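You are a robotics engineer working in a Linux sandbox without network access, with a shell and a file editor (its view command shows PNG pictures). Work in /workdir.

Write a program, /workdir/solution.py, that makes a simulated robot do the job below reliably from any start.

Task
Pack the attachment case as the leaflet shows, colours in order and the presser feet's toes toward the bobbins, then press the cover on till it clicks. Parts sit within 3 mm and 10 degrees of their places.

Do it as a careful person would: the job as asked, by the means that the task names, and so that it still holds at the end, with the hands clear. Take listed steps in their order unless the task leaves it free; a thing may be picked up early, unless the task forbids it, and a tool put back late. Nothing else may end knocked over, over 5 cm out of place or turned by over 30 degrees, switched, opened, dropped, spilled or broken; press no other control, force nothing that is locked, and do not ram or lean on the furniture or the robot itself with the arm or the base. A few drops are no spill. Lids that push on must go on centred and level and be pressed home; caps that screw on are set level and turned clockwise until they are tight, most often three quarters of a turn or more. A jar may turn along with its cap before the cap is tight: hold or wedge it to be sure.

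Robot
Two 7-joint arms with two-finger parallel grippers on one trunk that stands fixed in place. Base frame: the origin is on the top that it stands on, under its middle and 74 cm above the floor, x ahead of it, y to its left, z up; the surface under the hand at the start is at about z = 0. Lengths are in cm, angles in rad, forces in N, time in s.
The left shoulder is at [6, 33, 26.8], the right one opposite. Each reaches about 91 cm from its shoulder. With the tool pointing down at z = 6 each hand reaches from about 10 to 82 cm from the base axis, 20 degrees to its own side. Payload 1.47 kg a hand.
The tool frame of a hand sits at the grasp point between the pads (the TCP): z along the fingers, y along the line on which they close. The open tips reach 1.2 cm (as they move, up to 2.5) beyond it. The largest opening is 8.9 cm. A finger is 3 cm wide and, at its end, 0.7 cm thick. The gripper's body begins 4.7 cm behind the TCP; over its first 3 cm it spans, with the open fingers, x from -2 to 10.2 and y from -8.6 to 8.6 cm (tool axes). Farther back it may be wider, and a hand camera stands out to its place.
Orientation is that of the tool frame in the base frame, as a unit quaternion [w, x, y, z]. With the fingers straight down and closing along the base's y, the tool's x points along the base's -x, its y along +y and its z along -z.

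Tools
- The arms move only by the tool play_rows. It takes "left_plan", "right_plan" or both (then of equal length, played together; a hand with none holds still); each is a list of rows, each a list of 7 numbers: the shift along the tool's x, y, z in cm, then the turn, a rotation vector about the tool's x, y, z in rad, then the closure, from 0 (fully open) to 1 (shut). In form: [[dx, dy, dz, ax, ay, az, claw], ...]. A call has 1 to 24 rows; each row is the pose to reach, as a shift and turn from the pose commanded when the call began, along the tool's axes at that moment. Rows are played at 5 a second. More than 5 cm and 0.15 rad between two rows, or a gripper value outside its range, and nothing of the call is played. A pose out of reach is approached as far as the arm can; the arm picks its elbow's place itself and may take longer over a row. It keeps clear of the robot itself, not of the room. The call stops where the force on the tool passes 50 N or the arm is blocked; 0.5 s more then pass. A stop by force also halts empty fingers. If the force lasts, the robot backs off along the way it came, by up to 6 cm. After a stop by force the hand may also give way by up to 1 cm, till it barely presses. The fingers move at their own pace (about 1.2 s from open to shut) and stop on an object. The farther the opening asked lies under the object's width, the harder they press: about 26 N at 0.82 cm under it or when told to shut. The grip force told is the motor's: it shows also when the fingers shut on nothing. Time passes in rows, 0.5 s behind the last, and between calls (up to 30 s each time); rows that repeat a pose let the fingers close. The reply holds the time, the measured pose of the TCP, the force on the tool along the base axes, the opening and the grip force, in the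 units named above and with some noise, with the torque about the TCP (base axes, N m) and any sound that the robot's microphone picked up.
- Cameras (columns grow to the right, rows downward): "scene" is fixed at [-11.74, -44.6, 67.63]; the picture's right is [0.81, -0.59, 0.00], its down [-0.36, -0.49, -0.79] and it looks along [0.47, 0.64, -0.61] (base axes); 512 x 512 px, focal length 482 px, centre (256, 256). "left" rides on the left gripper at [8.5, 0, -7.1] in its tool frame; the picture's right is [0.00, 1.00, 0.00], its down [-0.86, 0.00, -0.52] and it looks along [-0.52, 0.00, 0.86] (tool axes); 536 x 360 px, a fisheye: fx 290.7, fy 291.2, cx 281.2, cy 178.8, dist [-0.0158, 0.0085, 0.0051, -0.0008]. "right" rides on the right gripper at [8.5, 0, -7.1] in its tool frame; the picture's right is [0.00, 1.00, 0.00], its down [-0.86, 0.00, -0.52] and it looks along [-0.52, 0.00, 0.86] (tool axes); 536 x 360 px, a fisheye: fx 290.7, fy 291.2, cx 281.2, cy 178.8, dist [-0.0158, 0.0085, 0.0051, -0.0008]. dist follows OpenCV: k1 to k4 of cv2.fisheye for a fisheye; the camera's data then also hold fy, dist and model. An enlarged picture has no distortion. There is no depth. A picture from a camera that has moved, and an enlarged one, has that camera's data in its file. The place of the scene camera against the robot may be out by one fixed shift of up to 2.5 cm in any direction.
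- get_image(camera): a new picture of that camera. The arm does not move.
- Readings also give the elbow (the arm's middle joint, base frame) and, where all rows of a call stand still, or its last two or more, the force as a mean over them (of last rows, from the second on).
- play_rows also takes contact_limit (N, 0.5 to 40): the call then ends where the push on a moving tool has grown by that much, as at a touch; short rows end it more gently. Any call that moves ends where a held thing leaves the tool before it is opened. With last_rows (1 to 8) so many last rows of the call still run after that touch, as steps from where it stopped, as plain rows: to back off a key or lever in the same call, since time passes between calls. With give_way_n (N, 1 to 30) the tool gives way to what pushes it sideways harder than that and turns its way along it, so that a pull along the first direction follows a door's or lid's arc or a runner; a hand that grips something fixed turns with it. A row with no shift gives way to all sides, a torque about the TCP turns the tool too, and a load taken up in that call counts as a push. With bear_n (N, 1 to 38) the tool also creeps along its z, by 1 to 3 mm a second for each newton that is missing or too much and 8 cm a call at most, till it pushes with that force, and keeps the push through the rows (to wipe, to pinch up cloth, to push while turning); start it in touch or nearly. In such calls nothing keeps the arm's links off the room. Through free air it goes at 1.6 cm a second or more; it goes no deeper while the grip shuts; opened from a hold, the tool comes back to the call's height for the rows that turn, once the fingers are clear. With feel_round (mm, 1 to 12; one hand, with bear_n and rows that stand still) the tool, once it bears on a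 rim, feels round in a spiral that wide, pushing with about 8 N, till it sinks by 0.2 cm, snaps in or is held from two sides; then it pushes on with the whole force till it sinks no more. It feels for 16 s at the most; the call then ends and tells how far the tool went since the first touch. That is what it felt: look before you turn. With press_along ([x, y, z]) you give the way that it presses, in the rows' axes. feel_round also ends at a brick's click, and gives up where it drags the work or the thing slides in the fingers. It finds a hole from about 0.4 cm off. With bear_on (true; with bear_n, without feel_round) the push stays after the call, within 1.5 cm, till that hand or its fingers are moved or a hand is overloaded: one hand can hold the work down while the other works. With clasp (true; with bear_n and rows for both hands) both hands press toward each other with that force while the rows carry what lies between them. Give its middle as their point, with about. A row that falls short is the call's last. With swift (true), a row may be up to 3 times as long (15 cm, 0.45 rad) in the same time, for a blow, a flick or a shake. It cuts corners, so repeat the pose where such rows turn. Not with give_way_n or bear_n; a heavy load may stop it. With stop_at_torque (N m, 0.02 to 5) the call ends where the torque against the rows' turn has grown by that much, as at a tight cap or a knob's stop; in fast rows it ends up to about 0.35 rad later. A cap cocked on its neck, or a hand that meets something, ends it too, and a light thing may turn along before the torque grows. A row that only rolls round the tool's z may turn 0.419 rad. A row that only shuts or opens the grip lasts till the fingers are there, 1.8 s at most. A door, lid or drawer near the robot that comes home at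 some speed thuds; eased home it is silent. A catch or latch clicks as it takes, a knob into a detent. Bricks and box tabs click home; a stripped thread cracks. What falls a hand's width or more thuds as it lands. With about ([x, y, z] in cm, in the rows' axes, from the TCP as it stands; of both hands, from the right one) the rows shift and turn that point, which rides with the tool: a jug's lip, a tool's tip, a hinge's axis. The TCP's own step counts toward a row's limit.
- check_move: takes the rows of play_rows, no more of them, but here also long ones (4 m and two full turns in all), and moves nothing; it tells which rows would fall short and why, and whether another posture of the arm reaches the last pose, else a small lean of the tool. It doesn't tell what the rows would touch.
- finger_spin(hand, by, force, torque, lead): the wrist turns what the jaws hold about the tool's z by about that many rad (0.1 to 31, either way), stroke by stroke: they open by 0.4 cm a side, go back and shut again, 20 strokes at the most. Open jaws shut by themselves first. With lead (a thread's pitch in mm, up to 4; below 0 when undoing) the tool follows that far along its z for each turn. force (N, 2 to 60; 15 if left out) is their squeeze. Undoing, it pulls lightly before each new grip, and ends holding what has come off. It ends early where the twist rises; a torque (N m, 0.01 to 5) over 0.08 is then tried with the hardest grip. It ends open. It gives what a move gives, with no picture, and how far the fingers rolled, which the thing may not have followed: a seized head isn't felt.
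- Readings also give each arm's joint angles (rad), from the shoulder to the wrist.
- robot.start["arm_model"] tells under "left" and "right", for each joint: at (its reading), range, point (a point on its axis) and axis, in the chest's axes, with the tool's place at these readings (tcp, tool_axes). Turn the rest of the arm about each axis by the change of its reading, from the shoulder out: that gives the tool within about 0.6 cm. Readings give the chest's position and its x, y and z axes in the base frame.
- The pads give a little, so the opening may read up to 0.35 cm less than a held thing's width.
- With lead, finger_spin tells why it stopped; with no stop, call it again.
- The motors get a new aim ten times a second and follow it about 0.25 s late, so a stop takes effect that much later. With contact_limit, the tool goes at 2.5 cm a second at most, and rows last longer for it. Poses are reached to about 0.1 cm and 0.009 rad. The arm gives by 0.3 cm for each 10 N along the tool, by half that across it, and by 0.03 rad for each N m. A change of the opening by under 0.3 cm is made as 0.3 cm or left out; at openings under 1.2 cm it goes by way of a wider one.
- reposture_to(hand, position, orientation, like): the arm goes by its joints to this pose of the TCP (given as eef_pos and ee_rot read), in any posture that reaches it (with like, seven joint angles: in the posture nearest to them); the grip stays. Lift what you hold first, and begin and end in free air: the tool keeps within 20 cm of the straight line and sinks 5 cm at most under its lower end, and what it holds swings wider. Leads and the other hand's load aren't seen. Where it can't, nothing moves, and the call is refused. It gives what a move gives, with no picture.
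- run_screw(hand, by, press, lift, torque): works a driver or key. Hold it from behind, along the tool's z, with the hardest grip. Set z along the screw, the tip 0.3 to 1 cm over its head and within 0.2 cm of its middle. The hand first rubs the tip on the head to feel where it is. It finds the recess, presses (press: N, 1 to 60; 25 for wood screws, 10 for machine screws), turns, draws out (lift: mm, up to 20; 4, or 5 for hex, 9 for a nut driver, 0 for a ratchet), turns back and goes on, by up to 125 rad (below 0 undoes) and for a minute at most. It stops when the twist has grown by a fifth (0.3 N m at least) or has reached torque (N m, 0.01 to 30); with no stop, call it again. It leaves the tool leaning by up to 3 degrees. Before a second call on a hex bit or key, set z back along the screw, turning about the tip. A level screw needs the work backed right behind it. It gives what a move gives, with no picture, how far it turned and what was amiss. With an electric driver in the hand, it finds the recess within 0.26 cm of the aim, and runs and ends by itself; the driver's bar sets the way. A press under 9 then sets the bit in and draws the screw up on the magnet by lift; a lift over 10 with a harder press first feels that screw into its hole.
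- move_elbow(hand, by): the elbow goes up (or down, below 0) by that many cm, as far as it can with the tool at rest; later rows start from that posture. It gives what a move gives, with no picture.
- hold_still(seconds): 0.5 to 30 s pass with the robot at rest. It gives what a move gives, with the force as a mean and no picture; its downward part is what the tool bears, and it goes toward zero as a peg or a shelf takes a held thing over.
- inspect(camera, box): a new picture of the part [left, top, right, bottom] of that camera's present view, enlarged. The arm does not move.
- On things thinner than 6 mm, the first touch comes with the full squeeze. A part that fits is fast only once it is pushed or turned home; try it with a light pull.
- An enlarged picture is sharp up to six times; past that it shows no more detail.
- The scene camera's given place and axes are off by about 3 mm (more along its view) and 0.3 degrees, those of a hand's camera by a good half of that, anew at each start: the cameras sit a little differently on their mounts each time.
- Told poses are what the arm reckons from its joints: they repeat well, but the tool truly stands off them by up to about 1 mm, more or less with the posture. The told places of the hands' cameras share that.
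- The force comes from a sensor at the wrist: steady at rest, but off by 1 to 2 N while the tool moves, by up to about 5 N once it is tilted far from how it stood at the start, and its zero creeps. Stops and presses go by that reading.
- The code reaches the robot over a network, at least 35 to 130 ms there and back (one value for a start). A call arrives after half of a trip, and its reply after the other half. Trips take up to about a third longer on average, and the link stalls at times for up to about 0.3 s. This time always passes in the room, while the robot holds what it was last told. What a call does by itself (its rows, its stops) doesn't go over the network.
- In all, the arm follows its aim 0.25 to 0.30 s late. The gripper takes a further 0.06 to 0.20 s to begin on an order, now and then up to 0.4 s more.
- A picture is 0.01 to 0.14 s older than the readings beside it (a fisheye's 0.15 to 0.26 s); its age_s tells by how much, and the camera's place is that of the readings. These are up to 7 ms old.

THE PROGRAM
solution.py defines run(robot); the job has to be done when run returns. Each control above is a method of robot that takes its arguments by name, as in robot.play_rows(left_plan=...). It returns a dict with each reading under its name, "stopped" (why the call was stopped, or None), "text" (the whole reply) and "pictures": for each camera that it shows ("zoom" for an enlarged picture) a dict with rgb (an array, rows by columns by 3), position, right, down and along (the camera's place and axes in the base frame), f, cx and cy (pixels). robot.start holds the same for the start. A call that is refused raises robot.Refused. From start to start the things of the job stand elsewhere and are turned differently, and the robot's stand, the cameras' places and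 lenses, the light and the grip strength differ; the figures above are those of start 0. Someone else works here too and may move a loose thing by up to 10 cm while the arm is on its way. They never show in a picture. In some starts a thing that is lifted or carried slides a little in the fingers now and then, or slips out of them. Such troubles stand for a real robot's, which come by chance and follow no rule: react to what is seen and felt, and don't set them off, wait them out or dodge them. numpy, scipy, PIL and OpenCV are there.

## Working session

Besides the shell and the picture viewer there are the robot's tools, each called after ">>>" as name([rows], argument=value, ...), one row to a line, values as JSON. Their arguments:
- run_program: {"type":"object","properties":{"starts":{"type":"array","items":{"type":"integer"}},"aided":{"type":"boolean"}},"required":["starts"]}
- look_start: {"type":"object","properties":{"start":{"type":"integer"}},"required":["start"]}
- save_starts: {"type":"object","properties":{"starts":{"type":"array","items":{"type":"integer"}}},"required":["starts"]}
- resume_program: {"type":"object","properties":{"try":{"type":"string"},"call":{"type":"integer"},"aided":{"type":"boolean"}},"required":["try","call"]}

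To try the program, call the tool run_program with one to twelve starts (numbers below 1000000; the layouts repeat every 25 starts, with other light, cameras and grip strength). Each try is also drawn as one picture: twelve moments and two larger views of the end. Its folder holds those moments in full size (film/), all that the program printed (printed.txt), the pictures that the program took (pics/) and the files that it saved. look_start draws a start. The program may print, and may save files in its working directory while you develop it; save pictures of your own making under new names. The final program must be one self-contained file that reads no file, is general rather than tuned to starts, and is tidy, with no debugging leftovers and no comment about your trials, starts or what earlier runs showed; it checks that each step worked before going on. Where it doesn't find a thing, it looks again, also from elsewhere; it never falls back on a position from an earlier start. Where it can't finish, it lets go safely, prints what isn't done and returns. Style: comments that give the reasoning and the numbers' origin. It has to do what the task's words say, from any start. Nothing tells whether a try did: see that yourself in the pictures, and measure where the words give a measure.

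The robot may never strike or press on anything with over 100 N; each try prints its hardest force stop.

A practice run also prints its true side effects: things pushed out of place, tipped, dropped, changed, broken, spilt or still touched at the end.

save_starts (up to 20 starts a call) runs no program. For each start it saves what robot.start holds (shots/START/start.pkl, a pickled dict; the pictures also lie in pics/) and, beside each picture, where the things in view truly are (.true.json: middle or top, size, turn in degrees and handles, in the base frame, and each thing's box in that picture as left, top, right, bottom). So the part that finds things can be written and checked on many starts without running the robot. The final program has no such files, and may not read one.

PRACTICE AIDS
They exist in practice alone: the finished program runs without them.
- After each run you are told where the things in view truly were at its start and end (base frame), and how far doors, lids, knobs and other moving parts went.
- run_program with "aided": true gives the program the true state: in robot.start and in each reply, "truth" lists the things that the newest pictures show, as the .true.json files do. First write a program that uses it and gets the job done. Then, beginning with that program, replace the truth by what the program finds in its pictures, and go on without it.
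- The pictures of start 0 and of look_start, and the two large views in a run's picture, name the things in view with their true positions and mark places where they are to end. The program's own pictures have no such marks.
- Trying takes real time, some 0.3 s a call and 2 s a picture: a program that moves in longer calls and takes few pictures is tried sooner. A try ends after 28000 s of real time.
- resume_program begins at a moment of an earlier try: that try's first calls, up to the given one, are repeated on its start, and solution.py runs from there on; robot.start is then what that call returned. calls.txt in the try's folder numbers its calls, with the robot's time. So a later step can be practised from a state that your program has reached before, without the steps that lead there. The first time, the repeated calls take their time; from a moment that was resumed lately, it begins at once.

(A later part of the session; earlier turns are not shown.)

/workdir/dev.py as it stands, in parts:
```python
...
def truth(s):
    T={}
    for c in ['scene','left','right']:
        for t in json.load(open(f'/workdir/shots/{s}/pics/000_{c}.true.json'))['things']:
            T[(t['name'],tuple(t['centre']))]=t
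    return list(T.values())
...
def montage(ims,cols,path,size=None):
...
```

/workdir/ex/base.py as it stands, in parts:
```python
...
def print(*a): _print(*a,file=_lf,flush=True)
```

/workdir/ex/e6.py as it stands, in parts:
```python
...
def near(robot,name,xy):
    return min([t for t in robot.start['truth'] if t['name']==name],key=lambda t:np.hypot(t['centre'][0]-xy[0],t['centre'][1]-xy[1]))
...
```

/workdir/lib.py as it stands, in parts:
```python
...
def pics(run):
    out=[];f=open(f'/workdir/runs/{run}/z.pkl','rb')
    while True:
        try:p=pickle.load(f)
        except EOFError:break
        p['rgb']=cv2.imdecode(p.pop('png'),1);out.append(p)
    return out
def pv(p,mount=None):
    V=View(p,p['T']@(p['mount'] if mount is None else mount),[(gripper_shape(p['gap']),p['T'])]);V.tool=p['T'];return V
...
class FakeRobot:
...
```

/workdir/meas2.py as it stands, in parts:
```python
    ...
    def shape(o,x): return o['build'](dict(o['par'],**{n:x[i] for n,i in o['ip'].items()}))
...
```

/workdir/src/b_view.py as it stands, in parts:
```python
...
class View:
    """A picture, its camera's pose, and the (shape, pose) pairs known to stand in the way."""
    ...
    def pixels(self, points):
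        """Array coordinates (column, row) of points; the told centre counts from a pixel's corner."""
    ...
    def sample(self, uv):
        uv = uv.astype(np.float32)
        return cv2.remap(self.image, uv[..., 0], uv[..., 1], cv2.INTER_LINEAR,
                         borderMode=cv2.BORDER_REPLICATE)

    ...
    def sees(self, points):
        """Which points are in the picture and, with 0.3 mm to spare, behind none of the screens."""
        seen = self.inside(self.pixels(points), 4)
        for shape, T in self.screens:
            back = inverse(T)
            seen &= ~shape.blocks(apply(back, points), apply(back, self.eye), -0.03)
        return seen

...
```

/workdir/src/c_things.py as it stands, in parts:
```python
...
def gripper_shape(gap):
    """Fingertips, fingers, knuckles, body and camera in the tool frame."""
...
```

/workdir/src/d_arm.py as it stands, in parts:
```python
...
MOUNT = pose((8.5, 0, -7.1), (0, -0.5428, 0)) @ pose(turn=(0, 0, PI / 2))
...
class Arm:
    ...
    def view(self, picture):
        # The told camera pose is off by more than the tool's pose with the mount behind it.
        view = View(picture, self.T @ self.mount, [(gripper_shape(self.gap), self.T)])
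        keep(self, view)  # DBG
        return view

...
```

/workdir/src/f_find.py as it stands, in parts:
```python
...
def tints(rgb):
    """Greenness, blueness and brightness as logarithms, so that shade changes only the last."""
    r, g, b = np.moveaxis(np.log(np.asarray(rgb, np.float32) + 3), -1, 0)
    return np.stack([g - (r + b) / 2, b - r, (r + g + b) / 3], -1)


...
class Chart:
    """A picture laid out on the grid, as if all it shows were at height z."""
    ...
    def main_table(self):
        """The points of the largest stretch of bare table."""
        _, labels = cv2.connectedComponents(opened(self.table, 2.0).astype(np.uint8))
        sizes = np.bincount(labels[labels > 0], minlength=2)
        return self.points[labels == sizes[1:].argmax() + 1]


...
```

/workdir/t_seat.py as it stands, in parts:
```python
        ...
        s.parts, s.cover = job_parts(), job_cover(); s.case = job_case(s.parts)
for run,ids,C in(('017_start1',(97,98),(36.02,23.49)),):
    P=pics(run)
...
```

```bash
cd /workdir && awk '/not where it was/{f=1} f' runs/020_start14/log.txt | grep -v "rollout failed" | cut -c1-230 | head -150
```

```text
 390.8 MISHAP bobbin case it is not where it was
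 390.8 == bobbin case False
 397.3 elbow right 1.29 0.74 [ 1.22  -0.464 -0.653  2.225 -0.586  1.075  0.948] [ 1.065 -0.421 -0.532]
 400.3 elbow right 1.68 0.11 [ 1.1   -0.475 -0.745  2.121 -0.325  1.375  0.314] [ 0.471 -0.337 -0.251]
 404.4 elbow right 1.23 0.59 [ 0.084 -0.585 -0.464  2.272 -0.253  1.408  0.253] [-0.084 -0.543 -0.342]
 406.8 parked right -1.0 40 36.0
 415.2 speck [60.5 -0.5  0.8] zip foot 0.24 gliding foot 0.24 bobbin case 0.80 seam guide 0.21 bobbin case 0.80
 415.2 clutter 8 (array([ 20. , -77.5,   0. ]), array([ 44. , -38.5,  27. ]))
 425.4 elbow left 1.72 0.25 [ 1.492  0.681 -0.757  1.508 -0.009  0.878  1.15 ] [ 1.169  0.569 -0.316]
 426.8 speck [60.5  0.   0.8] zip foot 0.27 gliding foot 0.27 bobbin case 0.81 seam guide 0.25 bobbin case 0.82
 426.8 clutter 8 (array([ 20. , -77.5,   0. ]), array([ 44. , -38.5,  27. ]))
 433.8 elbow left 1.46 1.03 [ 0.874 -0.628 -0.483  2.463 -0.532  1.107  1.016] [ 0.792 -0.604 -0.419]
 436.5 elbow left 2.24 0.42 [ 0.639 -0.777 -0.463  2.475 -0.492  1.26   0.894] [ 0.298 -0.696 -0.218]
 439.3 elbow left 1.44 0.93 [ 0.136 -0.735 -0.38   2.391 -0.33   1.342  0.606] [ 0.037 -0.712 -0.312]
 441.9 elbow left 1.52 0.96 [-0.058 -0.627 -0.473  2.238 -0.302  1.407  0.452] [-0.176 -0.595 -0.391]
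 443.7 parked left 1.0 40 36.0
 448.3 case fit 76 0.85 [26.222 23.516 -0.03 ] [ 0.003  0.    -0.006]
 448.3 speck [  3.  -27.5   0.8] zip foot 0.32 gliding foot 0.32 bobbin case 0.25 seam guide 0.36 bobbin case 0.52
 448.3 clutter 8 (array([ 20. , -77.5,   0. ]), array([ 44. , -38.5,  27. ]))
 453.3 elbow right 1.65 0.93 [ 0.007 -0.838  0.333  2.375  0.045  1.346  0.737] [ 0.133 -0.806  0.258]
 456.3 elbow right 1.76 0.01 [-0.045 -0.731  0.414  2.271 -0.014  1.466  1.255] [ 0.548 -0.642  0.028]
 458.1 speck [  3.5 -27.5   0.8] zip foot 0.30 gliding foot 0.28 bobbin case 0.22 seam guide 0.28 bobbin case 0.44
 458.1 speck [ -3.  -30.5   0.8] zip foot 0.25 gliding foot 0.23 bobbin case 0.23 seam guide 0.26 bobbin case 0.28
 458.1 clutter 8 (array([ 20. , -77.5,   0. ]), array([ 44. , -38.5,  27. ]))
 465.5 elbow right 1.43 0.89 [ 0.312 -0.826 -0.305  2.302 -0.391  1.625  1.497] [ 0.204 -0.801 -0.248]
 468.6 elbow right 2.91 0.14 [ 0.176 -0.782 -0.497  2.224 -0.431  1.59   1.101] [-0.442 -0.653 -0.124]
 470.6 parked right -1.0 40 36.0
 471.7 parked left 1.0 40 36.0
 477.4 speck [  2.  -28.5   0.8] zip foot 0.25 gliding foot 0.28 bobbin case 0.21 seam guide 0.33 bobbin case 0.45
 477.4 speck [61.   0.   0.8] zip foot 0.23 gliding foot 0.26 bobbin case 0.69 seam guide 0.21 bobbin case 0.69
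 477.4 clutter 12 (array([ 20. , -77.5,   0. ]), array([ 44. , -38.5,  27. ]))
 482.2 elbow right 0.88 0.30 [ 0.552 -0.71  -0.295  2.286  0.096  1.452 -1.262] [ 0.37  -0.682 -0.178]
 488.1 parked right -1.0 40 36.0
 489.2 parked left 1.0 40 36.0
 496.1 speck [44.  11.   0.8] zip foot 0.30 gliding foot 0.30 bobbin case 0.29 seam guide 0.38 bobbin case 0.35
 496.1 clutter 12 (array([ 20. , -77.5,   0. ]), array([ 44. , -38.5,  27. ]))
 501.5 speck [ -5.  -32.5   0.8] zip foot 0.33 gliding foot 0.29 bobbin case 0.25 seam guide 0.25 bobbin case 0.32
 501.5 clutter 12 (array([ 20. , -77.5,   0. ]), array([ 44. , -38.5,  27. ]))
 504.4 elbow right 0.66 0.35 [-0.051  0.305  1.016  1.41  -0.44   1.808  2.494] [0.087 0.257 0.822]
 511.0 speck [  1.5 -29.5   0.8] zip foot 0.33 gliding foot 0.40 bobbin case 0.27 seam guide 0.34 bobbin case 0.38
 511.0 speck [ -4.  -33.5   0.8] zip foot 0.35 gliding foot 0.34 bobbin case 0.35 seam guide 0.33 bobbin case 0.45
 511.0 clutter 12 (array([ 20. , -77.5,   0. ]), array([ 44. , -38.5,  27. ]))
 521.2 parked right -1.0 40 36.0
 522.3 parked left 1.0 40 36.0
 526.9 elbow right 1.65 0.94 [-0.436 -1.117  0.197  2.456  0.127  1.637  0.29 ] [-0.321 -1.096  0.152]
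 529.9 elbow right 3.95 0.18 [-0.134 -1.169  0.3    2.461  0.215  1.621  0.326] [ 0.436 -1.072  0.068]
 532.7 elbow right 1.49 0.83 [ 0.552 -0.887  0.288  2.389  0.024  1.426  0.794] [ 0.674 -0.867  0.218]
 533.9 case fit 92 0.84 [26.165 23.514  0.02 ] [ 0.003 -0.001 -0.004]
 533.9 speck [ 2.  49.   0.8] zip foot 0.28 gliding foot 0.24 bobbin case 0.25 seam guide 0.24 bobbin case 0.36
 533.9 speck [-4.5 34.   0.8] zip foot 0.33 gliding foot 0.33 bobbin case 0.31 seam guide 0.27 bobbin case 0.37
 533.9 clutter 12 (array([ 20. , -77.5,   0. ]), array([ 44. , -38.5,  27. ]))
 538.5 elbow right 1.10 0.42 [ 0.675 -0.757  0.307  2.33  -0.023  1.358  0.92 ] [ 0.853 -0.728  0.194]
 542.7 elbow right 2.00 1.28 [ 0.541 -1.134 -0.209  2.445 -0.333  1.723  0.983] [ 0.442 -1.112 -0.171]
 545.6 elbow right 3.83 0.49 [ 0.29  -1.037 -0.367  2.365 -0.408  1.702  0.894] [-0.202 -0.934 -0.145]
 548.2 parked right -1.0 40 36.0
 549.4 parked left 1.0 40 36.0
 554.2 elbow right 1.91 1.06 [-0.274 -1.012  0.257  2.389  0.045  1.705  1.314] [-0.143 -0.988  0.195]
 557.1 elbow right 4.16 0.74 [-0.106 -0.96   0.445  2.313  0.134  1.731  1.574] [ 0.361 -0.833  0.211]
 559.7 elbow right 1.48 0.85 [ 0.307 -0.609  0.475  2.128  0.037  1.724  2.164] [ 0.457 -0.572  0.377]
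 560.9 case fit 96 0.94 [26.161 23.494 -0.08 ] [ 0.001 -0.001 -0.003]
 560.9 clutter 12 (array([ 20. , -77.5,   0. ]), array([ 44. , -38.5,  27. ]))
 562.6 elbow right 0.68 0.16 [ 0.417 -0.414  0.506  1.99   0.002  1.749  2.433] [ 0.73  -0.367  0.267]
 569.7 elbow right 1.99 0.15 [ 1.468 -0.906 -0.332  2.417 -0.316  1.302  0.188] [ 1.068 -0.84  -0.096]
 571.3 speck [ 10.  -36.    0.8] zip foot 0.25 gliding foot 0.25 bobbin case 0.23 seam guide 0.30 bobbin case 0.41
 571.3 speck [  6.  -43.    0.8] zip foot 0.25 gliding foot 0.25 bobbin case 0.20 seam guide 0.23 bobbin case 0.46
 571.3 clutter 12 (array([ 20. , -77.5,   0. ]), array([ 44. , -38.5,  27. ]))
 575.8 elbow right 1.11 0.38 [ 1.236 -0.819 -0.279  2.382 -0.049  1.3   -0.548] [ 1.056 -0.789 -0.168]
 579.4 case fit 101 0.80 [26.353 23.428  0.158] [ 0.     0.001 -0.005]
 579.4 clutter 12 (array([ 20. , -78.5,   0. ]), array([ 44. , -38.5,  27. ]))
 583.5 clutter 12 (array([ 20. , -78.5,   0. ]), array([ 44. , -38.5,  27. ]))
 590.4 speck [  6.  -38.5   0.8] zip foot 0.33 gliding foot 0.27 bobbin case 0.23 seam guide 0.27 bobbin case 0.42
 590.4 speck [-13.  -34.5   0.8] zip foot 0.25 gliding foot 0.22 bobbin case 0.20 seam guide 0.20 bobbin case 0.29
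 590.4 clutter 12 (array([ 20. , -78.5,   0. ]), array([ 44. , -38.5,  27. ]))
 597.7 elbow right 1.65 0.08 [ 0.496 -0.55  -0.599  2.217 -0.002  1.318 -1.328] [-0.077 -0.436 -0.161]
 601.6 elbow right 1.83 0.03 [-0.394 -0.768 -0.412  2.419  0.038  1.414 -1.491] [-0.906 -0.682 -0.056]
 604.6 elbow right 1.42 0.77 [-0.932 -0.675 -0.419  2.334  0.086  1.735 -2.265] [-1.07  -0.639 -0.321]
 607.4 elbow right 2.51 0.66 [-1.23  -0.789 -0.471  2.388  0.017  1.857 -2.368] [-1.543 -0.705 -0.262]
 610.1 elbow right 2.48 0.53 [-1.822 -0.862 -0.415  2.442  0.023  1.894 -2.382] [-2.145 -0.784 -0.206]
 613.0 elbow right 1.77 0.06 [-2.391 -0.796 -0.382  2.416  0.045  1.878 -2.433] [-2.84  -0.719 -0.075]
 617.2 elbow right 1.30 0.65 [-2.548 -0.401 -0.829  2.658 -0.038  1.201 -2.573] [-2.728 -0.344 -0.649]
 617.2 no route right [-16.9 -32.2  11.9] [-16.7 -36.5  11.8] [-2.728 -0.344 -0.649  2.658  0.042  1.199 -2.648]
 622.4 elbow right 1.15 0.56 [-2.276 -0.977  0.251  2.705  0.445  1.421 -1.656] [-2.168 -0.967  0.176]
 625.3 elbow right 2.80 0.81 [-2.131 -0.892  0.436  2.522  0.48   1.419 -1.257] [-1.852 -0.819  0.251]
 628.2 elbow right 1.62 0.04 [-1.854 -0.639  0.482  2.274  0.33   1.393 -0.695] [-1.307 -0.55   0.086]
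 629.8 parked right -1.0 40 36.0
 629.8 no route left [27.7 66.7 36. ] [-13.7 -35.2  12.2] [-0.227 -0.335 -0.635  1.927 -0.195  1.491  0.182]
 629.8 no route left [27.7 66.7 36. ] [-15.7 -34.6  12.2] [-0.227 -0.335 -0.635  1.927 -0.195  1.491  0.182]
 629.8 no route left [27.7 66.7 36. ] [-15.  -33.1  12.2] [-0.227 -0.335 -0.635  1.927 -0.195  1.491  0.182]
 629.8 no route left [27.7 66.7 36. ] [-14.8 -35.4  12.2] [-0.227 -0.335 -0.635  1.927 -0.195  1.491  0.182]
 629.8 no route left [27.7 66.7 36. ] [-16.5 -31.8  11.8] [-0.227 -0.335 -0.635  1.927 -0.195  1.491  0.182]
 629.8 no route left [27.7 66.7 36. ] [-13.6 -31.2  11.8] [-0.227 -0.335 -0.635  1.927 -0.195  1.491  0.182]
 629.8 study bobbin case 1 0.49 at [-15.162 -34.339   1.146] lean 1.67 lowest -0.02
 629.8 == bobbin case [-15.16 -34.34   1.17]
 629.8 no route left [27.7 66.7 36. ] [-15.2 -34.3   7.6] [-0.227 -0.335 -0.635  1.927 -0.195  1.491  0.182]
 629.8 option left bobbin case cost 11.6 w 2.30 1.4 lean 0.00 put 0.95 twists 1.87 1.02 goal [ 33.5 -16.5   1. ] None
 629.8 no route left [-15.2 -34.3   4.3] [ 35.8 -13.    5.5] [ 1.875  1.097 -0.     0.883  0.     1.162  1.872]
 629.8 option left bobbin case cost 12.6 w 2.30 1.4 lean 0.00 put 0.95 twists 1.87 -1.02 goal [ 34.2 -16.    1. ] None
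 629.8 no route left [27.7 66.7 36. ] [-15.2 -34.3   7.5] [-0.227 -0.335 -0.635  1.927 -0.195  1.491  0.182]
 629.8 option left bobbin case cost 14.1 w 2.30 1.4 lean 0.00 put -0.50 twists -1.27 -1.99 goal [ 33.3 -16.6   1. ] None
 629.8 no route left [27.7 66.7 36. ] [-15.2 -34.3   7.5] [-0.227 -0.335 -0.635  1.927 -0.195  1.491  0.182]
 629.8 option left bobbin case cost 14.8 w 2.30 1.4 lean 0.00 put -0.50 twists -1.27 -0.99 goal [ 32.7 -11.7   1. ] None
 629.8 no route left [-15.  -32.3   4.4] [ 35.2 -14.3   6.6] [ 1.855  0.952 -0.001  1.152  0.112  1.013 -2.918]
 629.8 option left bobbin case cost 24.9 w 1.26 1.4 lean 0.10 put 0.95 twists -2.83 -1.00 goal [ 34.7 -16.9   1.1] None
 629.8 no route left [-15.  -32.3   4.4] [34.2 -8.7  6.6] [ 1.855  0.952 -0.001  1.152  0.112  1.013 -2.918]
 629.8 option left bobbin case cost 25.9 w 1.26 1.4 lean 0.10 put 0.95 twists -2.83 -1.00 goal [ 33.7 -11.3   1.1] None
 629.8 MISHAP bobbin case no arm can take it where it lies
 629.8 == bobbin case False
 629.8 check left hand would fall short: row 8, 9, 10, 11 (row 8: the arm would meet the robot's body; short by 7.1 cm and 0.035 rad; another posture of the arm reaches the last pose)
 629.8 no route left [27.7 66.7 36. ] [-16.9 -32.2  19.7] [-0.227 -0.335 -0.635  1.927 -0.195  1.491  0.182]
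 629.8 no route left [27.7 66.7 36. ] [-14.3 -31.7  19.7] [-0.227 -0.335 -0.635  1.927 -0.195  1.491  0.182]
 650.3 parked left 1.0 40 36.0
 654.9 elbow right 1.52 1.02 [-1.834 -0.698  0.431  2.471 -0.164  1.117  1.185] [-1.744 -0.672  0.363]
 659.1 speck [ -3.  -32.    0.8] zip foot 0.24 gliding foot 0.35 bobbin case 0.25 seam guide 0.28 bobbin case 0.39
 659.1 clutter 12 (array([ 20. , -78.5,   0. ]), array([ 44. , -38.5,  27. ]))
 659.1 no route right [-13.4 -36.5  19.7] [ 27.6 -66.7  36. ] [-2.424 -1.154  0.052  2.985 -0.457  1.388  1.777]
 659.1 no route right [-13.4 -36.5  19.7] [ 39.  -55.6  36. ] [-2.424 -1.154  0.052  2.985 -0.457  1.388  1.777]
 659.1 no route right [-13.4 -36.5  19.7] [ 45.2 -40.9  36. ] [-2.424 -1.154  0.052  2.985 -0.457  1.388  1.777]
 659.1 no route right [-13.4 -36.5  19.7] [ 45.8 -29.   36. ] [-2.424 -1.154  0.052  2.985 -0.457  1.388  1.777]
 659.1 no route right [-13.4 -36.5  19.7] [ 43.8 -29.2  14. ] [-2.424 -1.154  0.052  2.985 -0.457  1.388  1.777]
 659.1 no route right [-13.4 -36.5  19.7] [ 42.8 -17.4  36. ] [-2.424 -1.154  0.052  2.985 -0.457  1.388  1.777]
 659.1 no route right [-13.4 -36.5  19.7] [ 41.  -18.2  14. ] [-2.424 -1.154  0.052  2.985 -0.457  1.388  1.777]
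 659.1 no route right [-13.4 -36.5  19.7] [ 33.6 -21.3  14. ] [-2.424 -1.154  0.052  2.985 -0.457  1.388  1.777]
 666.8 parked left 1.0 40 36.0
 669.9 elbow right 1.43 0.10 [-2.321 -1.419 -0.215  3.098 -0.691  1.264  1.22 ] [-2.503 -1.401 -0.059]
 672.6 elbow right 5.46 2.17 [-2.513 -1.471 -0.447  3.133 -0.675  1.033  0.503] [-2.66  -1.429 -0.286]
 675.8 elbow right 9.26 0.19 [-2.56  -1.337 -0.668  3.065 -0.559  0.904 -0.206] [-3.018 -1.166 -0.098]
 678.5 elbow right 2.82 0.68 [-2.812 -0.941 -0.473  2.915  0.115  0.923 -1.264] [-3.039 -0.871 -0.241]
 681.3 clutter 12 (array([ 20. , -78.5,   0. ]), array([ 44. , -38.5,  27. ]))
 682.7 elbow right 2.80 0.90 [-2.484 -0.592 -0.798  2.519 -0.093  1.464 -2.4  ] [-2.796 -0.475 -0.527]
 682.7 no route right [-17.3 -32.6  19.7] [-17.1 -36.3  19.7] [-2.796 -0.475 -0.527  2.524  0.042  1.457 -2.557]
 684.1 elbow right 0.90 0.40 [-2.796 -0.475 -0.527  2.524  0.042  1.457 -2.557] [-2.967 -0.436 -0.372]
 690.1 elbow right 2.98 0.75 [-2.372 -0.983  0.389  2.541  0.522  1.548 -1.564] [-2.068 -0.908  0.209]
 692.8 elbow right 2.75 0.85 [-2.077 -0.799  0.485  2.361  0.443  1.466 -1.035] [-1.773 -0.717  0.293]
 696.0 elbow right 0.82 0.33 [-1.843 -0.36   0.684  1.93   0.225  1.494 -0.206] [-1.595 -0.305  0.496]
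 696.0 parked right -1.0 40 36.0
 700.5 case fit 111 0.87 [26.049 23.5   -0.064] [-0.002  0.     0.002]
 700.5 clutter 12 (array([ 20. , -78.5,   0. ]), array([ 44. , -38.5,  27. ]))
 705.1 elbow left 1.45 0.90 [ 0.654 -0.82  -0.319  2.363 -0.024  1.36  -0.794] [ 0.55  -0.796 -0.257]
 706.5 case fit 113 0.90 [26.024 23.389 -0.049] [-0.004  0.007  0.002]
 706.5 speck [61.   0.   0.8] zip foot 0.20 gliding foot 0.26 bobbin case 0.72 seam guide 0.26 bobbin case 0.73
 706.5 clutter 12 (array([ 20. , -78.5,   0. ]), array([ 44. , -38.5,  27. ]))
 709.7 elbow left 1.54 0.86 [ 0.681 -0.74  -0.377  2.288  0.03   1.443 -1.194] [ 0.546 -0.709 -0.291]
 710.8 elbow left 0.86 0.27 [ 0.546 -0.709 -0.291  2.286  0.099  1.45  -1.267] [ 0.354 -0.679 -0.168]
 715.0 elbow left 1.54 0.93 [-0.096 -0.922  0.281  2.433  0.258  1.311 -0.11 ] [ 0.007 -0.901  0.223]
 717.8 elbow left 2.92 0.88 [-0.176 -0.911  0.407  2.388  0.195  1.349  0.424] [ 0.119 -0.836  0.239]
 720.6 elbow left 2.08 0.16 [-0.068 -0.784  0.414  2.309  0.024  1.421  1.072] [ 0.387 -0.696  0.127]
 722.6 case fit 116 0.83 [25.976 23.516 -0.023] [0.    0.006 0.003]
 722.6 speck [-5.5 39.5  0.8] zip foot 0.27 gliding foot 0.30 bobbin case 0.19 seam guide 0.27 bobbin case 0.31
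 722.6 clutter 12 (array([ 20. , -78.5,   0. ]), array([ 44. , -38.5,  27. ]))
 728.8 elbow left 1.33 0.86 [ 0.091 -0.78  -0.319  2.281 -0.351  1.573  1.23 ] [-0.007 -0.761 -0.262]
```

```bash
cd /workdir && grep -n "STOP" runs/020_start14/log.txt | cut -c1-330; grep -B6 "STOP" runs/020_start14/log.txt | grep -v "rollout\|no route" | cut -c1-200 | head -60; head -40 runs/020_start14/log.txt | cut -c1-200 | grep -v speck
```

```text
641:1403.6 right STOP stopped in row 8 (right hand): the force on the tool passed its limit at 67 N (the readings are from after the stop); the commanded pose is now the measured one HEARD None at [ 34.29 -42.23  26.31] gap 8.92 F [-1.8  0.2  2.9]
755:1649.5 right STOP stopped in row 13 (right hand): the force on the tool passed its limit at 50 N (the readings are from after the stop); the commanded pose is now the measured one HEARD None at [ 46.8  -37.46  12.87] gap 8.92 F [-1.7  0.6  2.4]
758:1653.2 right STOP stopped in row 5 (right hand): the force on the tool passed its limit at 50 N (the readings are from after the stop); the commanded pose is now the measured one HEARD None at [ 47.61 -37.19  13.38] gap 8.92 F [-2.   1.3  1.3]
837:1815.3 right STOP stopped in row 20 (right hand): the force on the tool passed its limit at 54 N (the readings are from after the stop); the commanded pose is now the measured one HEARD None at [ 48.96 -34.53  13.44] gap 8.88 F [-3.2  2.5  2. ]
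848:1849.1 right STOP stopped in row 3 (right hand): the force on the tool passed its limit at 50 N (the readings are from after the stop); the commanded pose is now the measured one HEARD None at [ 49.68 -38.85  12.75] gap 8.72 F [-5.3  1.2  3.6]
1380.2 elbow right 4.17 0.00 [-0.356 -0.986  0.475  2.532  0.077  1.189  0.757] [ 0.393 -0.836 -0.007]
1385.8 study bobbin case 2 0.06 at [ 39.603 -31.007   2.223] lean 2.66 lowest 1.18
1396.0 speck [ 34.  -32.5   0.8] zip foot 0.33 gliding foot 0.37 bobbin case 0.35 seam guide 0.37 bobbin case 0.47
1396.0 speck [ 46.5 -22.5   0.8] zip foot 0.23 gliding foot 0.20 bobbin case 0.22 seam guide 0.34 bobbin case 0.32
1396.0 speck [ 35.  -42.5   0.8] zip foot 0.39 gliding foot 0.29 bobbin case 0.29 seam guide 0.35 bobbin case 0.65
1396.0 clutter 10 (array([ 20. , -85.5,   0. ]), array([ 44., -50.,  27.]))
1403.6 right STOP stopped in row 8 (right hand): the force on the tool passed its limit at 67 N (the readings are from after the stop); the commanded pose is now the measured one HEARD None at [ 34.29
--
1639.8 parked left 1.0 40 36.0
1642.5 speck [ 46.5 -28.    0.8] zip foot 0.27 gliding foot 0.23 bobbin case 0.28 seam guide 0.35 bobbin case 0.45
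1642.5 speck [ 47.  -38.    0.8] zip foot 0.37 gliding foot 0.37 bobbin case 0.31 seam guide 0.38 bobbin case 0.53
1642.5 clutter 0 []
1649.5 right STOP stopped in row 13 (right hand): the force on the tool passed its limit at 50 N (the readings are from after the stop); the commanded pose is now the measured one HEARD None at [ 46.8
1649.5 MISHAP bobbin case the move was stopped: stopped in row 13 (right hand): the force on the tool passed its limit at 50 N (the readings are from after the stop); the commanded pose is now the mea
1651.2 clutter 0 []
1653.2 right STOP stopped in row 5 (right hand): the force on the tool passed its limit at 50 N (the readings are from after the stop); the commanded pose is now the measured one HEARD None at [ 47.61
--
1800.8 speck [-15.5 -16.    0.8] red bobbin 0.01 yellow bobbin 0.02 zip foot 0.25 gliding foot 0.22 hemming foot 0.15 bobbin case 0.18 orange needle pack 0.03 oil bottle 0.01 seam guide 0.24 bobbin ca
1800.8 speck [-15.5 -23.5   0.8] red bobbin 0.00 yellow bobbin 0.00 zip foot 0.25 gliding foot 0.25 hemming foot 0.00 bobbin case 0.18 orange needle pack 0.05 oil bottle 0.00 seam guide 0.28 bobbin ca
1800.8 speck [  3.  -27.    0.8] zip foot 0.31 gliding foot 0.29 bobbin case 0.24 seam guide 0.27 bobbin case 0.40
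1800.8 speck [ 47.5 -34.5   0.8] zip foot 0.33 gliding foot 0.27 bobbin case 0.25 seam guide 0.37 bobbin case 0.45
1800.8 clutter 0 []
1810.4 elbow right 1.04 0.43 [-0.045 -0.564  0.433  2.135 -0.063  1.623  1.887] [ 0.154 -0.525  0.295]
1815.3 right STOP stopped in row 20 (right hand): the force on the tool passed its limit at 54 N (the readings are from after the stop); the commanded pose is now the measured one HEARD None at [ 48.9
--
1824.7 == bobbin case False
1834.7 clutter 0 []
1839.1 speck [ 54.  -35.5   0.8] zip foot 0.26 gliding foot 0.23 bobbin case 0.14 seam guide 0.25 bobbin case 0.50
1839.1 clutter 0 []
1844.7 elbow right 1.36 0.87 [ 0.649 -0.419 -0.805  2.679 -0.501  0.501  0.201] [ 0.539 -0.38  -0.688]
1847.6 elbow right 2.06 0.45 [ 0.976 -0.401 -1.227  2.634 -0.199  0.361 -0.654] [ 0.665 -0.232 -0.852]
1849.1 right STOP stopped in row 3 (right hand): the force on the tool passed its limit at 50 N (the readings are from after the stop); the commanded pose is now the measured one HEARD None at [ 49.68
   3.2 elbow left 0.97 0.41 [ 1.012 -0.6   -0.382  2.157 -0.213  1.552 -2.445] [ 0.831 -0.567 -0.26 ]
   9.8 spot case 0.68272644 [26.5 23.5]
   9.8 case fit 3 0.88 [26.282 23.447  0.151] [-0.001  0.002  0.006]
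   9.8 cover fit 0.78 [20.685 50.587  0.16 ] [ 0.001 -0.003  2.28 ]
  40.6 elbow right 1.44 0.79 [ 0.01  -0.717  0.379  2.271 -0.044  1.463  1.279] [ 0.15  -0.686  0.29 ]
  42.4 leaflet 0.81889915 [42.115 31.877] -86.0365286888006
  42.4 survey 4 [-inf -79.] [61.5 86. ] 
   case 1.00 (array([26.28, 23.45,  0.15]), -90) 
   cover 1.00 (array([20.69, 50.59,  0.16]), 131) 
   red bobbin 0.95 (array([26.61, -3.13,  0.  ]), 0) 
   yellow bobbin 0.91 (array([ 37.52, -18.69,   0.01]), 0) 
   green bobbin 0.95 (array([20.86, -5.07,  0.  ]), 0) 
   blue bobbin 0.93 (array([ 30.91, -12.48,   0.01]), 0) 
   zip foot 0.70 (array([ 5.46, 23.1 , -0.  ]), 70) 
   gliding foot 0.84 (array([43.04, -0.65,  0.01]), -141) 
   hemming foot 0.81 (array([ 49.46, -12.59,  -0.  ]), 20) 
   bobbin case 0.72 (array([56.56, -7.53, -0.  ]), 53) 
   bobbin case 0.80 (array([41.73, -9.53,  0.  ]), 107) 
   orange needle pack 0.90 (array([52.63,  0.6 , -0.01]), 78) 
   purple needle pack 0.69 (array([35.94, -0.64, -0.  ]), 140) 
   oil bottle 0.85 (array([22.84,  1.66, -0.  ]), 0) 
   seam guide 0.82 (array([ 24.59, -13.79,  -0.  ]), -2)
  42.4 clutter 8 (array([ 20. , -77.5,   0. ]), array([ 44. , -38.5,  27. ]))
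  42.4 == red bobbin [26.61 -3.13  0.45]
  45.0 elbow left 1.13 0.50 [ 0.052 -0.754  0.312  2.313  0.155  1.361  0.286] [ 0.213 -0.724  0.213]
```

```bash
cd /workdir && ls runs/020_start14/film; python - <<'E'
from lib import *
for s in (14,0,21):
    for t in truth(s):
        if not any(k in t['name'] for k in ('plastic bobbin','foot','pack','bobbin case','oil','guide')): print(s,t['name'],t.get('centre'),t.get('size'),t.get('yaw'))
E
```

```text
00_0s.png
01_50s.png
02_99s.png
03_198s.png
04_304s.png
05_476s.png
06_655s.png
07_808s.png
08_995s.png
09_1358s.png
10_1672s.png
11_1999s.png
14 clear cover [20.5, 50.8, 3.5] [20.4, 14.0, 6.9] -50.0
14 case leaflet [51.5, 32.5, 13.3] [42.0, 19.3, 26.5] -86.0
14 attachment case [26.0, 23.5, 1.3] [21.0, 14.6, 2.5] -90.0
0 clear cover [37.6, 55.6, 3.5] [20.4, 14.0, 6.9] -94.0
0 attachment case [36.0, 23.5, 1.3] [21.0, 14.6, 2.5] -90.0
0 case leaflet [62.3, 29.6, 13.3] [42.0, 19.3, 26.5] -90.0
21 clear cover [19.9, 7.2, 3.5] [20.4, 14.0, 6.9] 11.0
21 case leaflet [57.3, -0.3, 13.3] [42.0, 19.3, 26.5] -84.0
21 attachment case [36.0, -16.5, 1.3] [21.0, 14.6, 2.5] -90.0
```

```bash
cd /workdir && cat > tmp.py <<'E'
from lib import *
P=pics('020_start14')
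print(len(P))
ids=[p['n'] for p in P if p['tag']=='survey' and p['rgb'].shape[0]==360]
print([(i,round(P[i]['time']),P[i]['arm'],P[i]['T'][:3,3].round().tolist()) for i in ids][:12])
sel=ids[:4]+[i for i in ids if 1300<P[i]['time']<1660][:8]
print([(i,round(P[i]['time']),P[i]['arm'],P[i]['T'][:3,3].round().tolist()) for i in sel])
montage([np.clip(P[i]['rgb']*1.3,0,255).astype(np.uint8) for i in sel],3,'v/a.png')
E
python tmp.py
```

```text
351
[(2, 10, 'left', [34.0, 19.0, 36.0]), (17, 31, 'right', [38.0, -10.0, 36.0]), (21, 37, 'right', [34.0, -23.0, 36.0]), (22, 42, 'right', [34.0, -23.0, 36.0]), (71, 415, 'left', [51.0, -8.0, 19.0]), (73, 427, 'left', [54.0, -8.0, 20.0]), (75, 448, 'right', [34.0, -23.0, 36.0]), (78, 458, 'right', [34.0, -23.0, 36.0]), (81, 477, 'right', [34.0, -23.0, 36.0]), (84, 496, 'right', [44.0, -4.0, 36.0]), (86, 502, 'right', [44.0, -4.0, 36.0]), (88, 511, 'right', [44.0, -4.0, 36.0])]
[(2, 10, 'left', [34.0, 19.0, 36.0]), (17, 31, 'right', [38.0, -10.0, 36.0]), (21, 37, 'right', [34.0, -23.0, 36.0]), (22, 42, 'right', [34.0, -23.0, 36.0]), (220, 1329, 'right', [24.0, -8.0, 36.0]), (222, 1338, 'right', [24.0, -8.0, 36.0]), (224, 1345, 'right', [50.0, -24.0, 36.0]), (226, 1349, 'right', [50.0, -24.0, 36.0]), (227, 1356, 'right', [50.0, -24.0, 36.0]), (230, 1370, 'right', [32.0, -46.0, 36.0]), (234, 1396, 'right', [32.0, -46.0, 36.0]), (238, 1414, 'right', [39.0, -39.0, 19.0])]
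```

View /workdir/v/a.png

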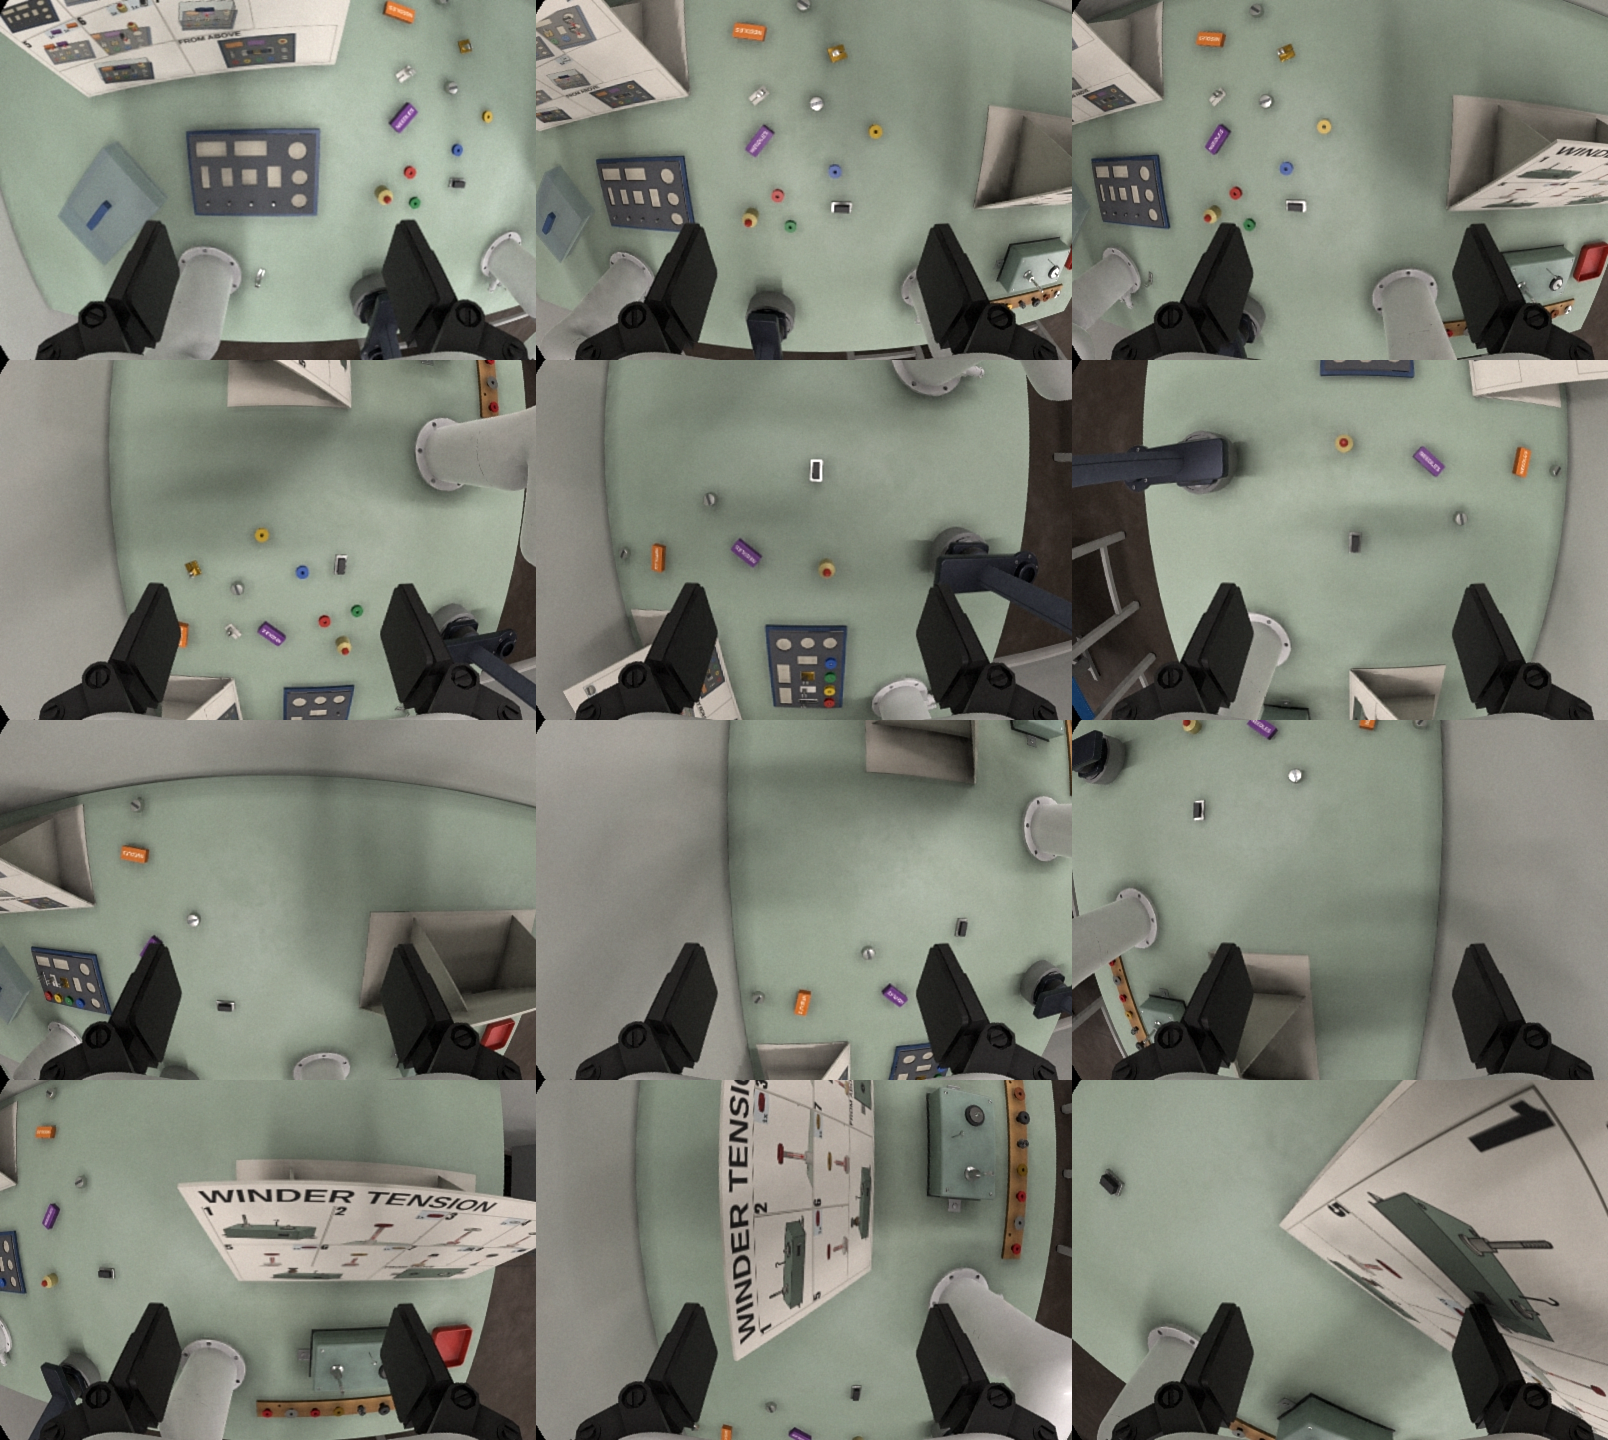

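```bash
cd /workdir && cat > t_wall.py <<'E'
from lib import *
import sys
for run,c in (('020_start14',(26,23.5)),('020_start21',(36,-16.5)),('020_start0',(36,23.5)),('020_start4',(31,18.5)),('017_start1',(36,23.5)),('017_start2',(36,23.5))):
    P=pics(run); S=[p for p in P if p['tag']=='survey' and p['rgb'].shape[0]==360][:4]
    C=[Chart(pv(p)) for p in S]; del P
    edge=np.max([ch.main_table()[:,:2].max(0) for ch in C],0)
    for ax in (0,1):
        t=edge[ax]+np.arange(-5,3,0.25); out=[]
        for ch in C:
            tab=ch.main_table(); near=tab[abs(tab[:,ax]-(edge[ax]-5))<0.3]
            if len(near)<20: continue
            pts=np.repeat(near[:,None],len(t),1); pts[...,ax]=t
            uv=ch.view.pixels(pts); ok=ch.view.sees(pts.reshape(-1,3)).reshape(pts.shape[:2]).all(1)
            if ok.sum()<10: continue
            b=np.median(tints(ch.view.sample(uv[ok])),0)
            v=b[:,2]-gaussian_filter1d(b[:,2],4)
            out.append('%d: %.2f %.2f'%(ok.sum(),t[v.argmin()]-c[ax],v.min()))
            if run=='020_start14' and len(out)==1: print((b[:,0]*100).round().astype(int),(b[:,2]*100).round().astype(int),sep='\n')
        print(run,ax,edge[ax]-c[ax],out)
E
python t_wall.py; grep -h DROP -B4 runs/020_start0/log.txt | cut -c1-150
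```

```text
[9 9 9 9 9 9 9 9 9 9 9 9 9 9 9 9 9 9 8 7 6 4 3 3 3 3 3 3 3 4 4 3]
[472 472 472 472 471 469 468 466 464 462 461 460 459 458 457 456 454 451 450 442 431 435 441 446 451 456 460 463 465 465 465 465]
020_start14 0 38.5 ['82: 38.50 -0.16']
[10  9 10 10 10 10 10 10 10  9  9 10 10 10  9  9  9  8  7  6  5  4  3  3  3  3  3  2  2  3  3  3]
[481 481 481 481 481 481 481 481 480 479 478 477 475 474 473 471 470 469 467 466 465 466 468 471 475 479 482 485 486 487 488 488]
020_start14 1 65.5 ['38: 65.75 -0.06']
020_start21 0 38.5 ['46: 38.25 -0.13']
020_start21 1 65.5 ['120: 65.25 -0.13']
020_start0 0 38.5 ['105: 38.50 -0.10']
020_start0 1 65.5 ['49: 65.75 -0.06']
020_start4 0 38.0 ['88: 38.25 -0.10']
020_start4 1 65.5 ['39: 65.50 -0.06']
017_start1 0 38.5 ['104: 38.50 -0.10']
017_start1 1 65.5 ['56: 65.50 -0.05']
017_start2 0 38.0 ['102: 38.25 -0.13']
017_start2 1 65.0 ['36: 65.00 -0.06']
 108.6 probe red bobbin short 0.52 side [-0.008 -0.013] [-0.5 -0.1  0.2]
 110.0 case fit 31 0.79 [36.    23.454 -0.056] [-0.003  0.003  0.004]
 110.0 held fit 32 0.88 [-0.01  -0.022  0.006] [0.001 0.001 0.   ]
 111.8 left STOP stopped in row 3 (left hand): the held thing left the tool; the commanded pose is now the measured one HEARD None at [31.53 30.87  5.
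 111.8 DROP red bobbin [31.503 30.841  3.158] 1.36
--
 162.1 pick fit 45 0.77 [-0.047  0.187 -0.013] -0.0
 167.4 gripped 1.95 [-0.042  0.033  0.03 ] [-0.5 -0.5  0. ]
 167.4 carry 11 top 4.5
 169.8 left STOP stopped in row 10 (left hand): the held thing left the tool; the commanded pose is now the measured one HEARD None at [34.38 21.61  6
 169.8 DROP green bobbin [34.385 21.568  4.256] 1.27
--
 309.8 pick fit 72 0.71 [ 0.012 -0.    -0.01 ] -0.0
 315.4 gripped 0.99 [-0.029 -0.019  0.002] [-0.4 -0.5  0.2]
 315.4 carry 22 top 4.2
 318.0 left STOP stopped in row 11 (left hand): the held thing left the tool; the commanded pose is now the measured one HEARD None at [39.83  5.53  6
 318.0 DROP gliding foot [40.607  6.244  4.091] 0.15
```

```bash
cd /workdir && cat > t_wall.py <<'E'
from lib import *
import sys
for s in range(25):
    tr=[t for t in truth(s) if t['name'].endswith('attachment case')]
    c=np.array(tr[0]['centre'][:2]) if tr else np.array((26,{6:8.5,12:13.5}[s]))
    R=FakeRobot(s); out=[]
    for k in ('left','right'):
        a=Arm(R,k); V=View(R.start['pictures'][k],a.T@MOUNT,[(gripper_shape(8.9),a.T)])
        t=Chart(V).main_table()
        out.append((t[:,:2].max(0)-c).tolist() if len(t) else None)
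    print(s,out,end=' | ' if s%2==0 else '\n')
print()
for run,c in (('020_start14',(26,23.5)),('020_start21',(36,-16.5)),('020_start0',(36,23.5)),('020_start4',(31,18.5)),('017_start1',(36,23.5)),('017_start2',(36,23.5))):
    P=pics(run); S=[p for p in P if p['tag']=='survey' and p['rgb'].shape[0]==360]; del P
    E=np.array([Chart(pv(p)).main_table()[:,:2].max(0)-c for p in S])
    print(run,len(S),np.sort(E[:,0])[-8:],np.sort(E[:,1])[-8:])
E
python t_wall.py
```

```text
0 [[39.0, 58.5], [38.5, -1.5]] | 1 [[39.0, -5.5], [38.5, -5.0]]
2 [[38.5, 55.0], [38.0, 7.0]] | 3 [[38.0, 3.5], [38.5, -7.5]]
4 [[39.0, 5.5], [38.5, 3.5]] | 5 [[38.0, 32.0], [38.5, 11.5]]
6 [[38.5, -20.0], [38.0, -17.0]] | 7 [[38.5, 65.5], [38.5, 18.5]]
8 [[38.0, -8.0], [39.0, -7.5]] | 9 [[38.5, -19.5], [39.5, -12.5]]
10 [[38.5, 65.0], [38.5, -3.5]] | 11 [[38.0, -9.0], [38.0, 7.0]]
12 [[38.0, -11.0], [38.5, -14.0]] | 13 [[38.5, 57.5], [38.5, 17.0]]
14 [[38.5, 59.0], [38.5, 14.5]] | 15 [[39.0, 51.5], [38.0, 12.0]]
16 [[38.0, -1.5], [39.0, -0.5]] | 17 [[38.5, 57.5], [38.5, 16.0]]
18 [[38.5, -10.5], [38.5, 4.5]] | 19 [[38.5, 65.5], [38.5, 22.0]]
20 [[39.0, 8.5], [38.5, 9.0]] | 21 [[38.5, 64.5], [38.5, 8.5]]
22 [[39.0, 53.5], [38.5, 19.5]] | 23 [[38.5, 63.0], [38.5, 12.0]]
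24 [[60.5, -33.5], [73.5, -19.5]] | 
020_start14 96 [38.5 38.5 38.5 39.  39.  39.  39.  39. ] [47.  52.5 60.  64.  65.  65.  65.  65.5]
020_start21 10 [31.  32.5 32.5 33.  33.  35.5 38.5 38.5] [ 5.5  6.   6.  17.  32.  64.5 65.5 65.5]
020_start0 8 [16.5 19.5 25.5 32.  33.5 34.  37.5 38.5] [-4.5 11.5 24.5 30.  35.  35.  45.  65.5]
020_start4 4 [35.  35.  35.5 38. ] [ 0.  36.5 37.  65.5]
017_start1 5 [25.  33.  36.5 38.  38.5] [-5.  -3.   4.  32.  65.5]
017_start2 7 [25.  26.  35.  35.5 36.5 38.  38. ] [-4.5 21.  25.5 31.  42.5 50.5 65. ]
```

```bash
cd /workdir && cat > tmp.py <<'E'
from lib import *
ims=[]
for s in (24,9):
    R=FakeRobot(s)
    print([ (t['name'],t['centre']) for t in truth(s) if 'case' in t['name']])
    for k in ('left','right'):
        a=Arm(R,k); V=View(R.start['pictures'][k],a.T@MOUNT,[(gripper_shape(8.9),a.T)])
        C=Chart(V); im=V.data['rgb'].copy()
        for u,v in V.pixels(C.main_table()[::3]).astype(int): im[v,u]=(255,0,0)
        ims.append(im); print(C.green)
montage(ims,2,'v/a.png')
E
python tmp.py
```

```text
[('bobbin case', [36.3, -9.4, 0.7]), ('bobbin case', [26.8, -23.6, 0.7]), ('case leaflet', [52.4, 11.9, 13.3]), ('attachment case', [26.0, 8.5, 1.3])]
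[ 0.076 -0.084  4.453]
[ 0.062 -0.023  4.549]
[('bobbin case', [33.9, -16.6, 0.7]), ('bobbin case', [10.1, -9.7, 0.7]), ('case leaflet', [52.4, 7.2, 13.3]), ('attachment case', [26.0, 3.5, 1.3])]
[ 0.09  -0.027  4.569]
[ 0.094 -0.07   4.493]
```

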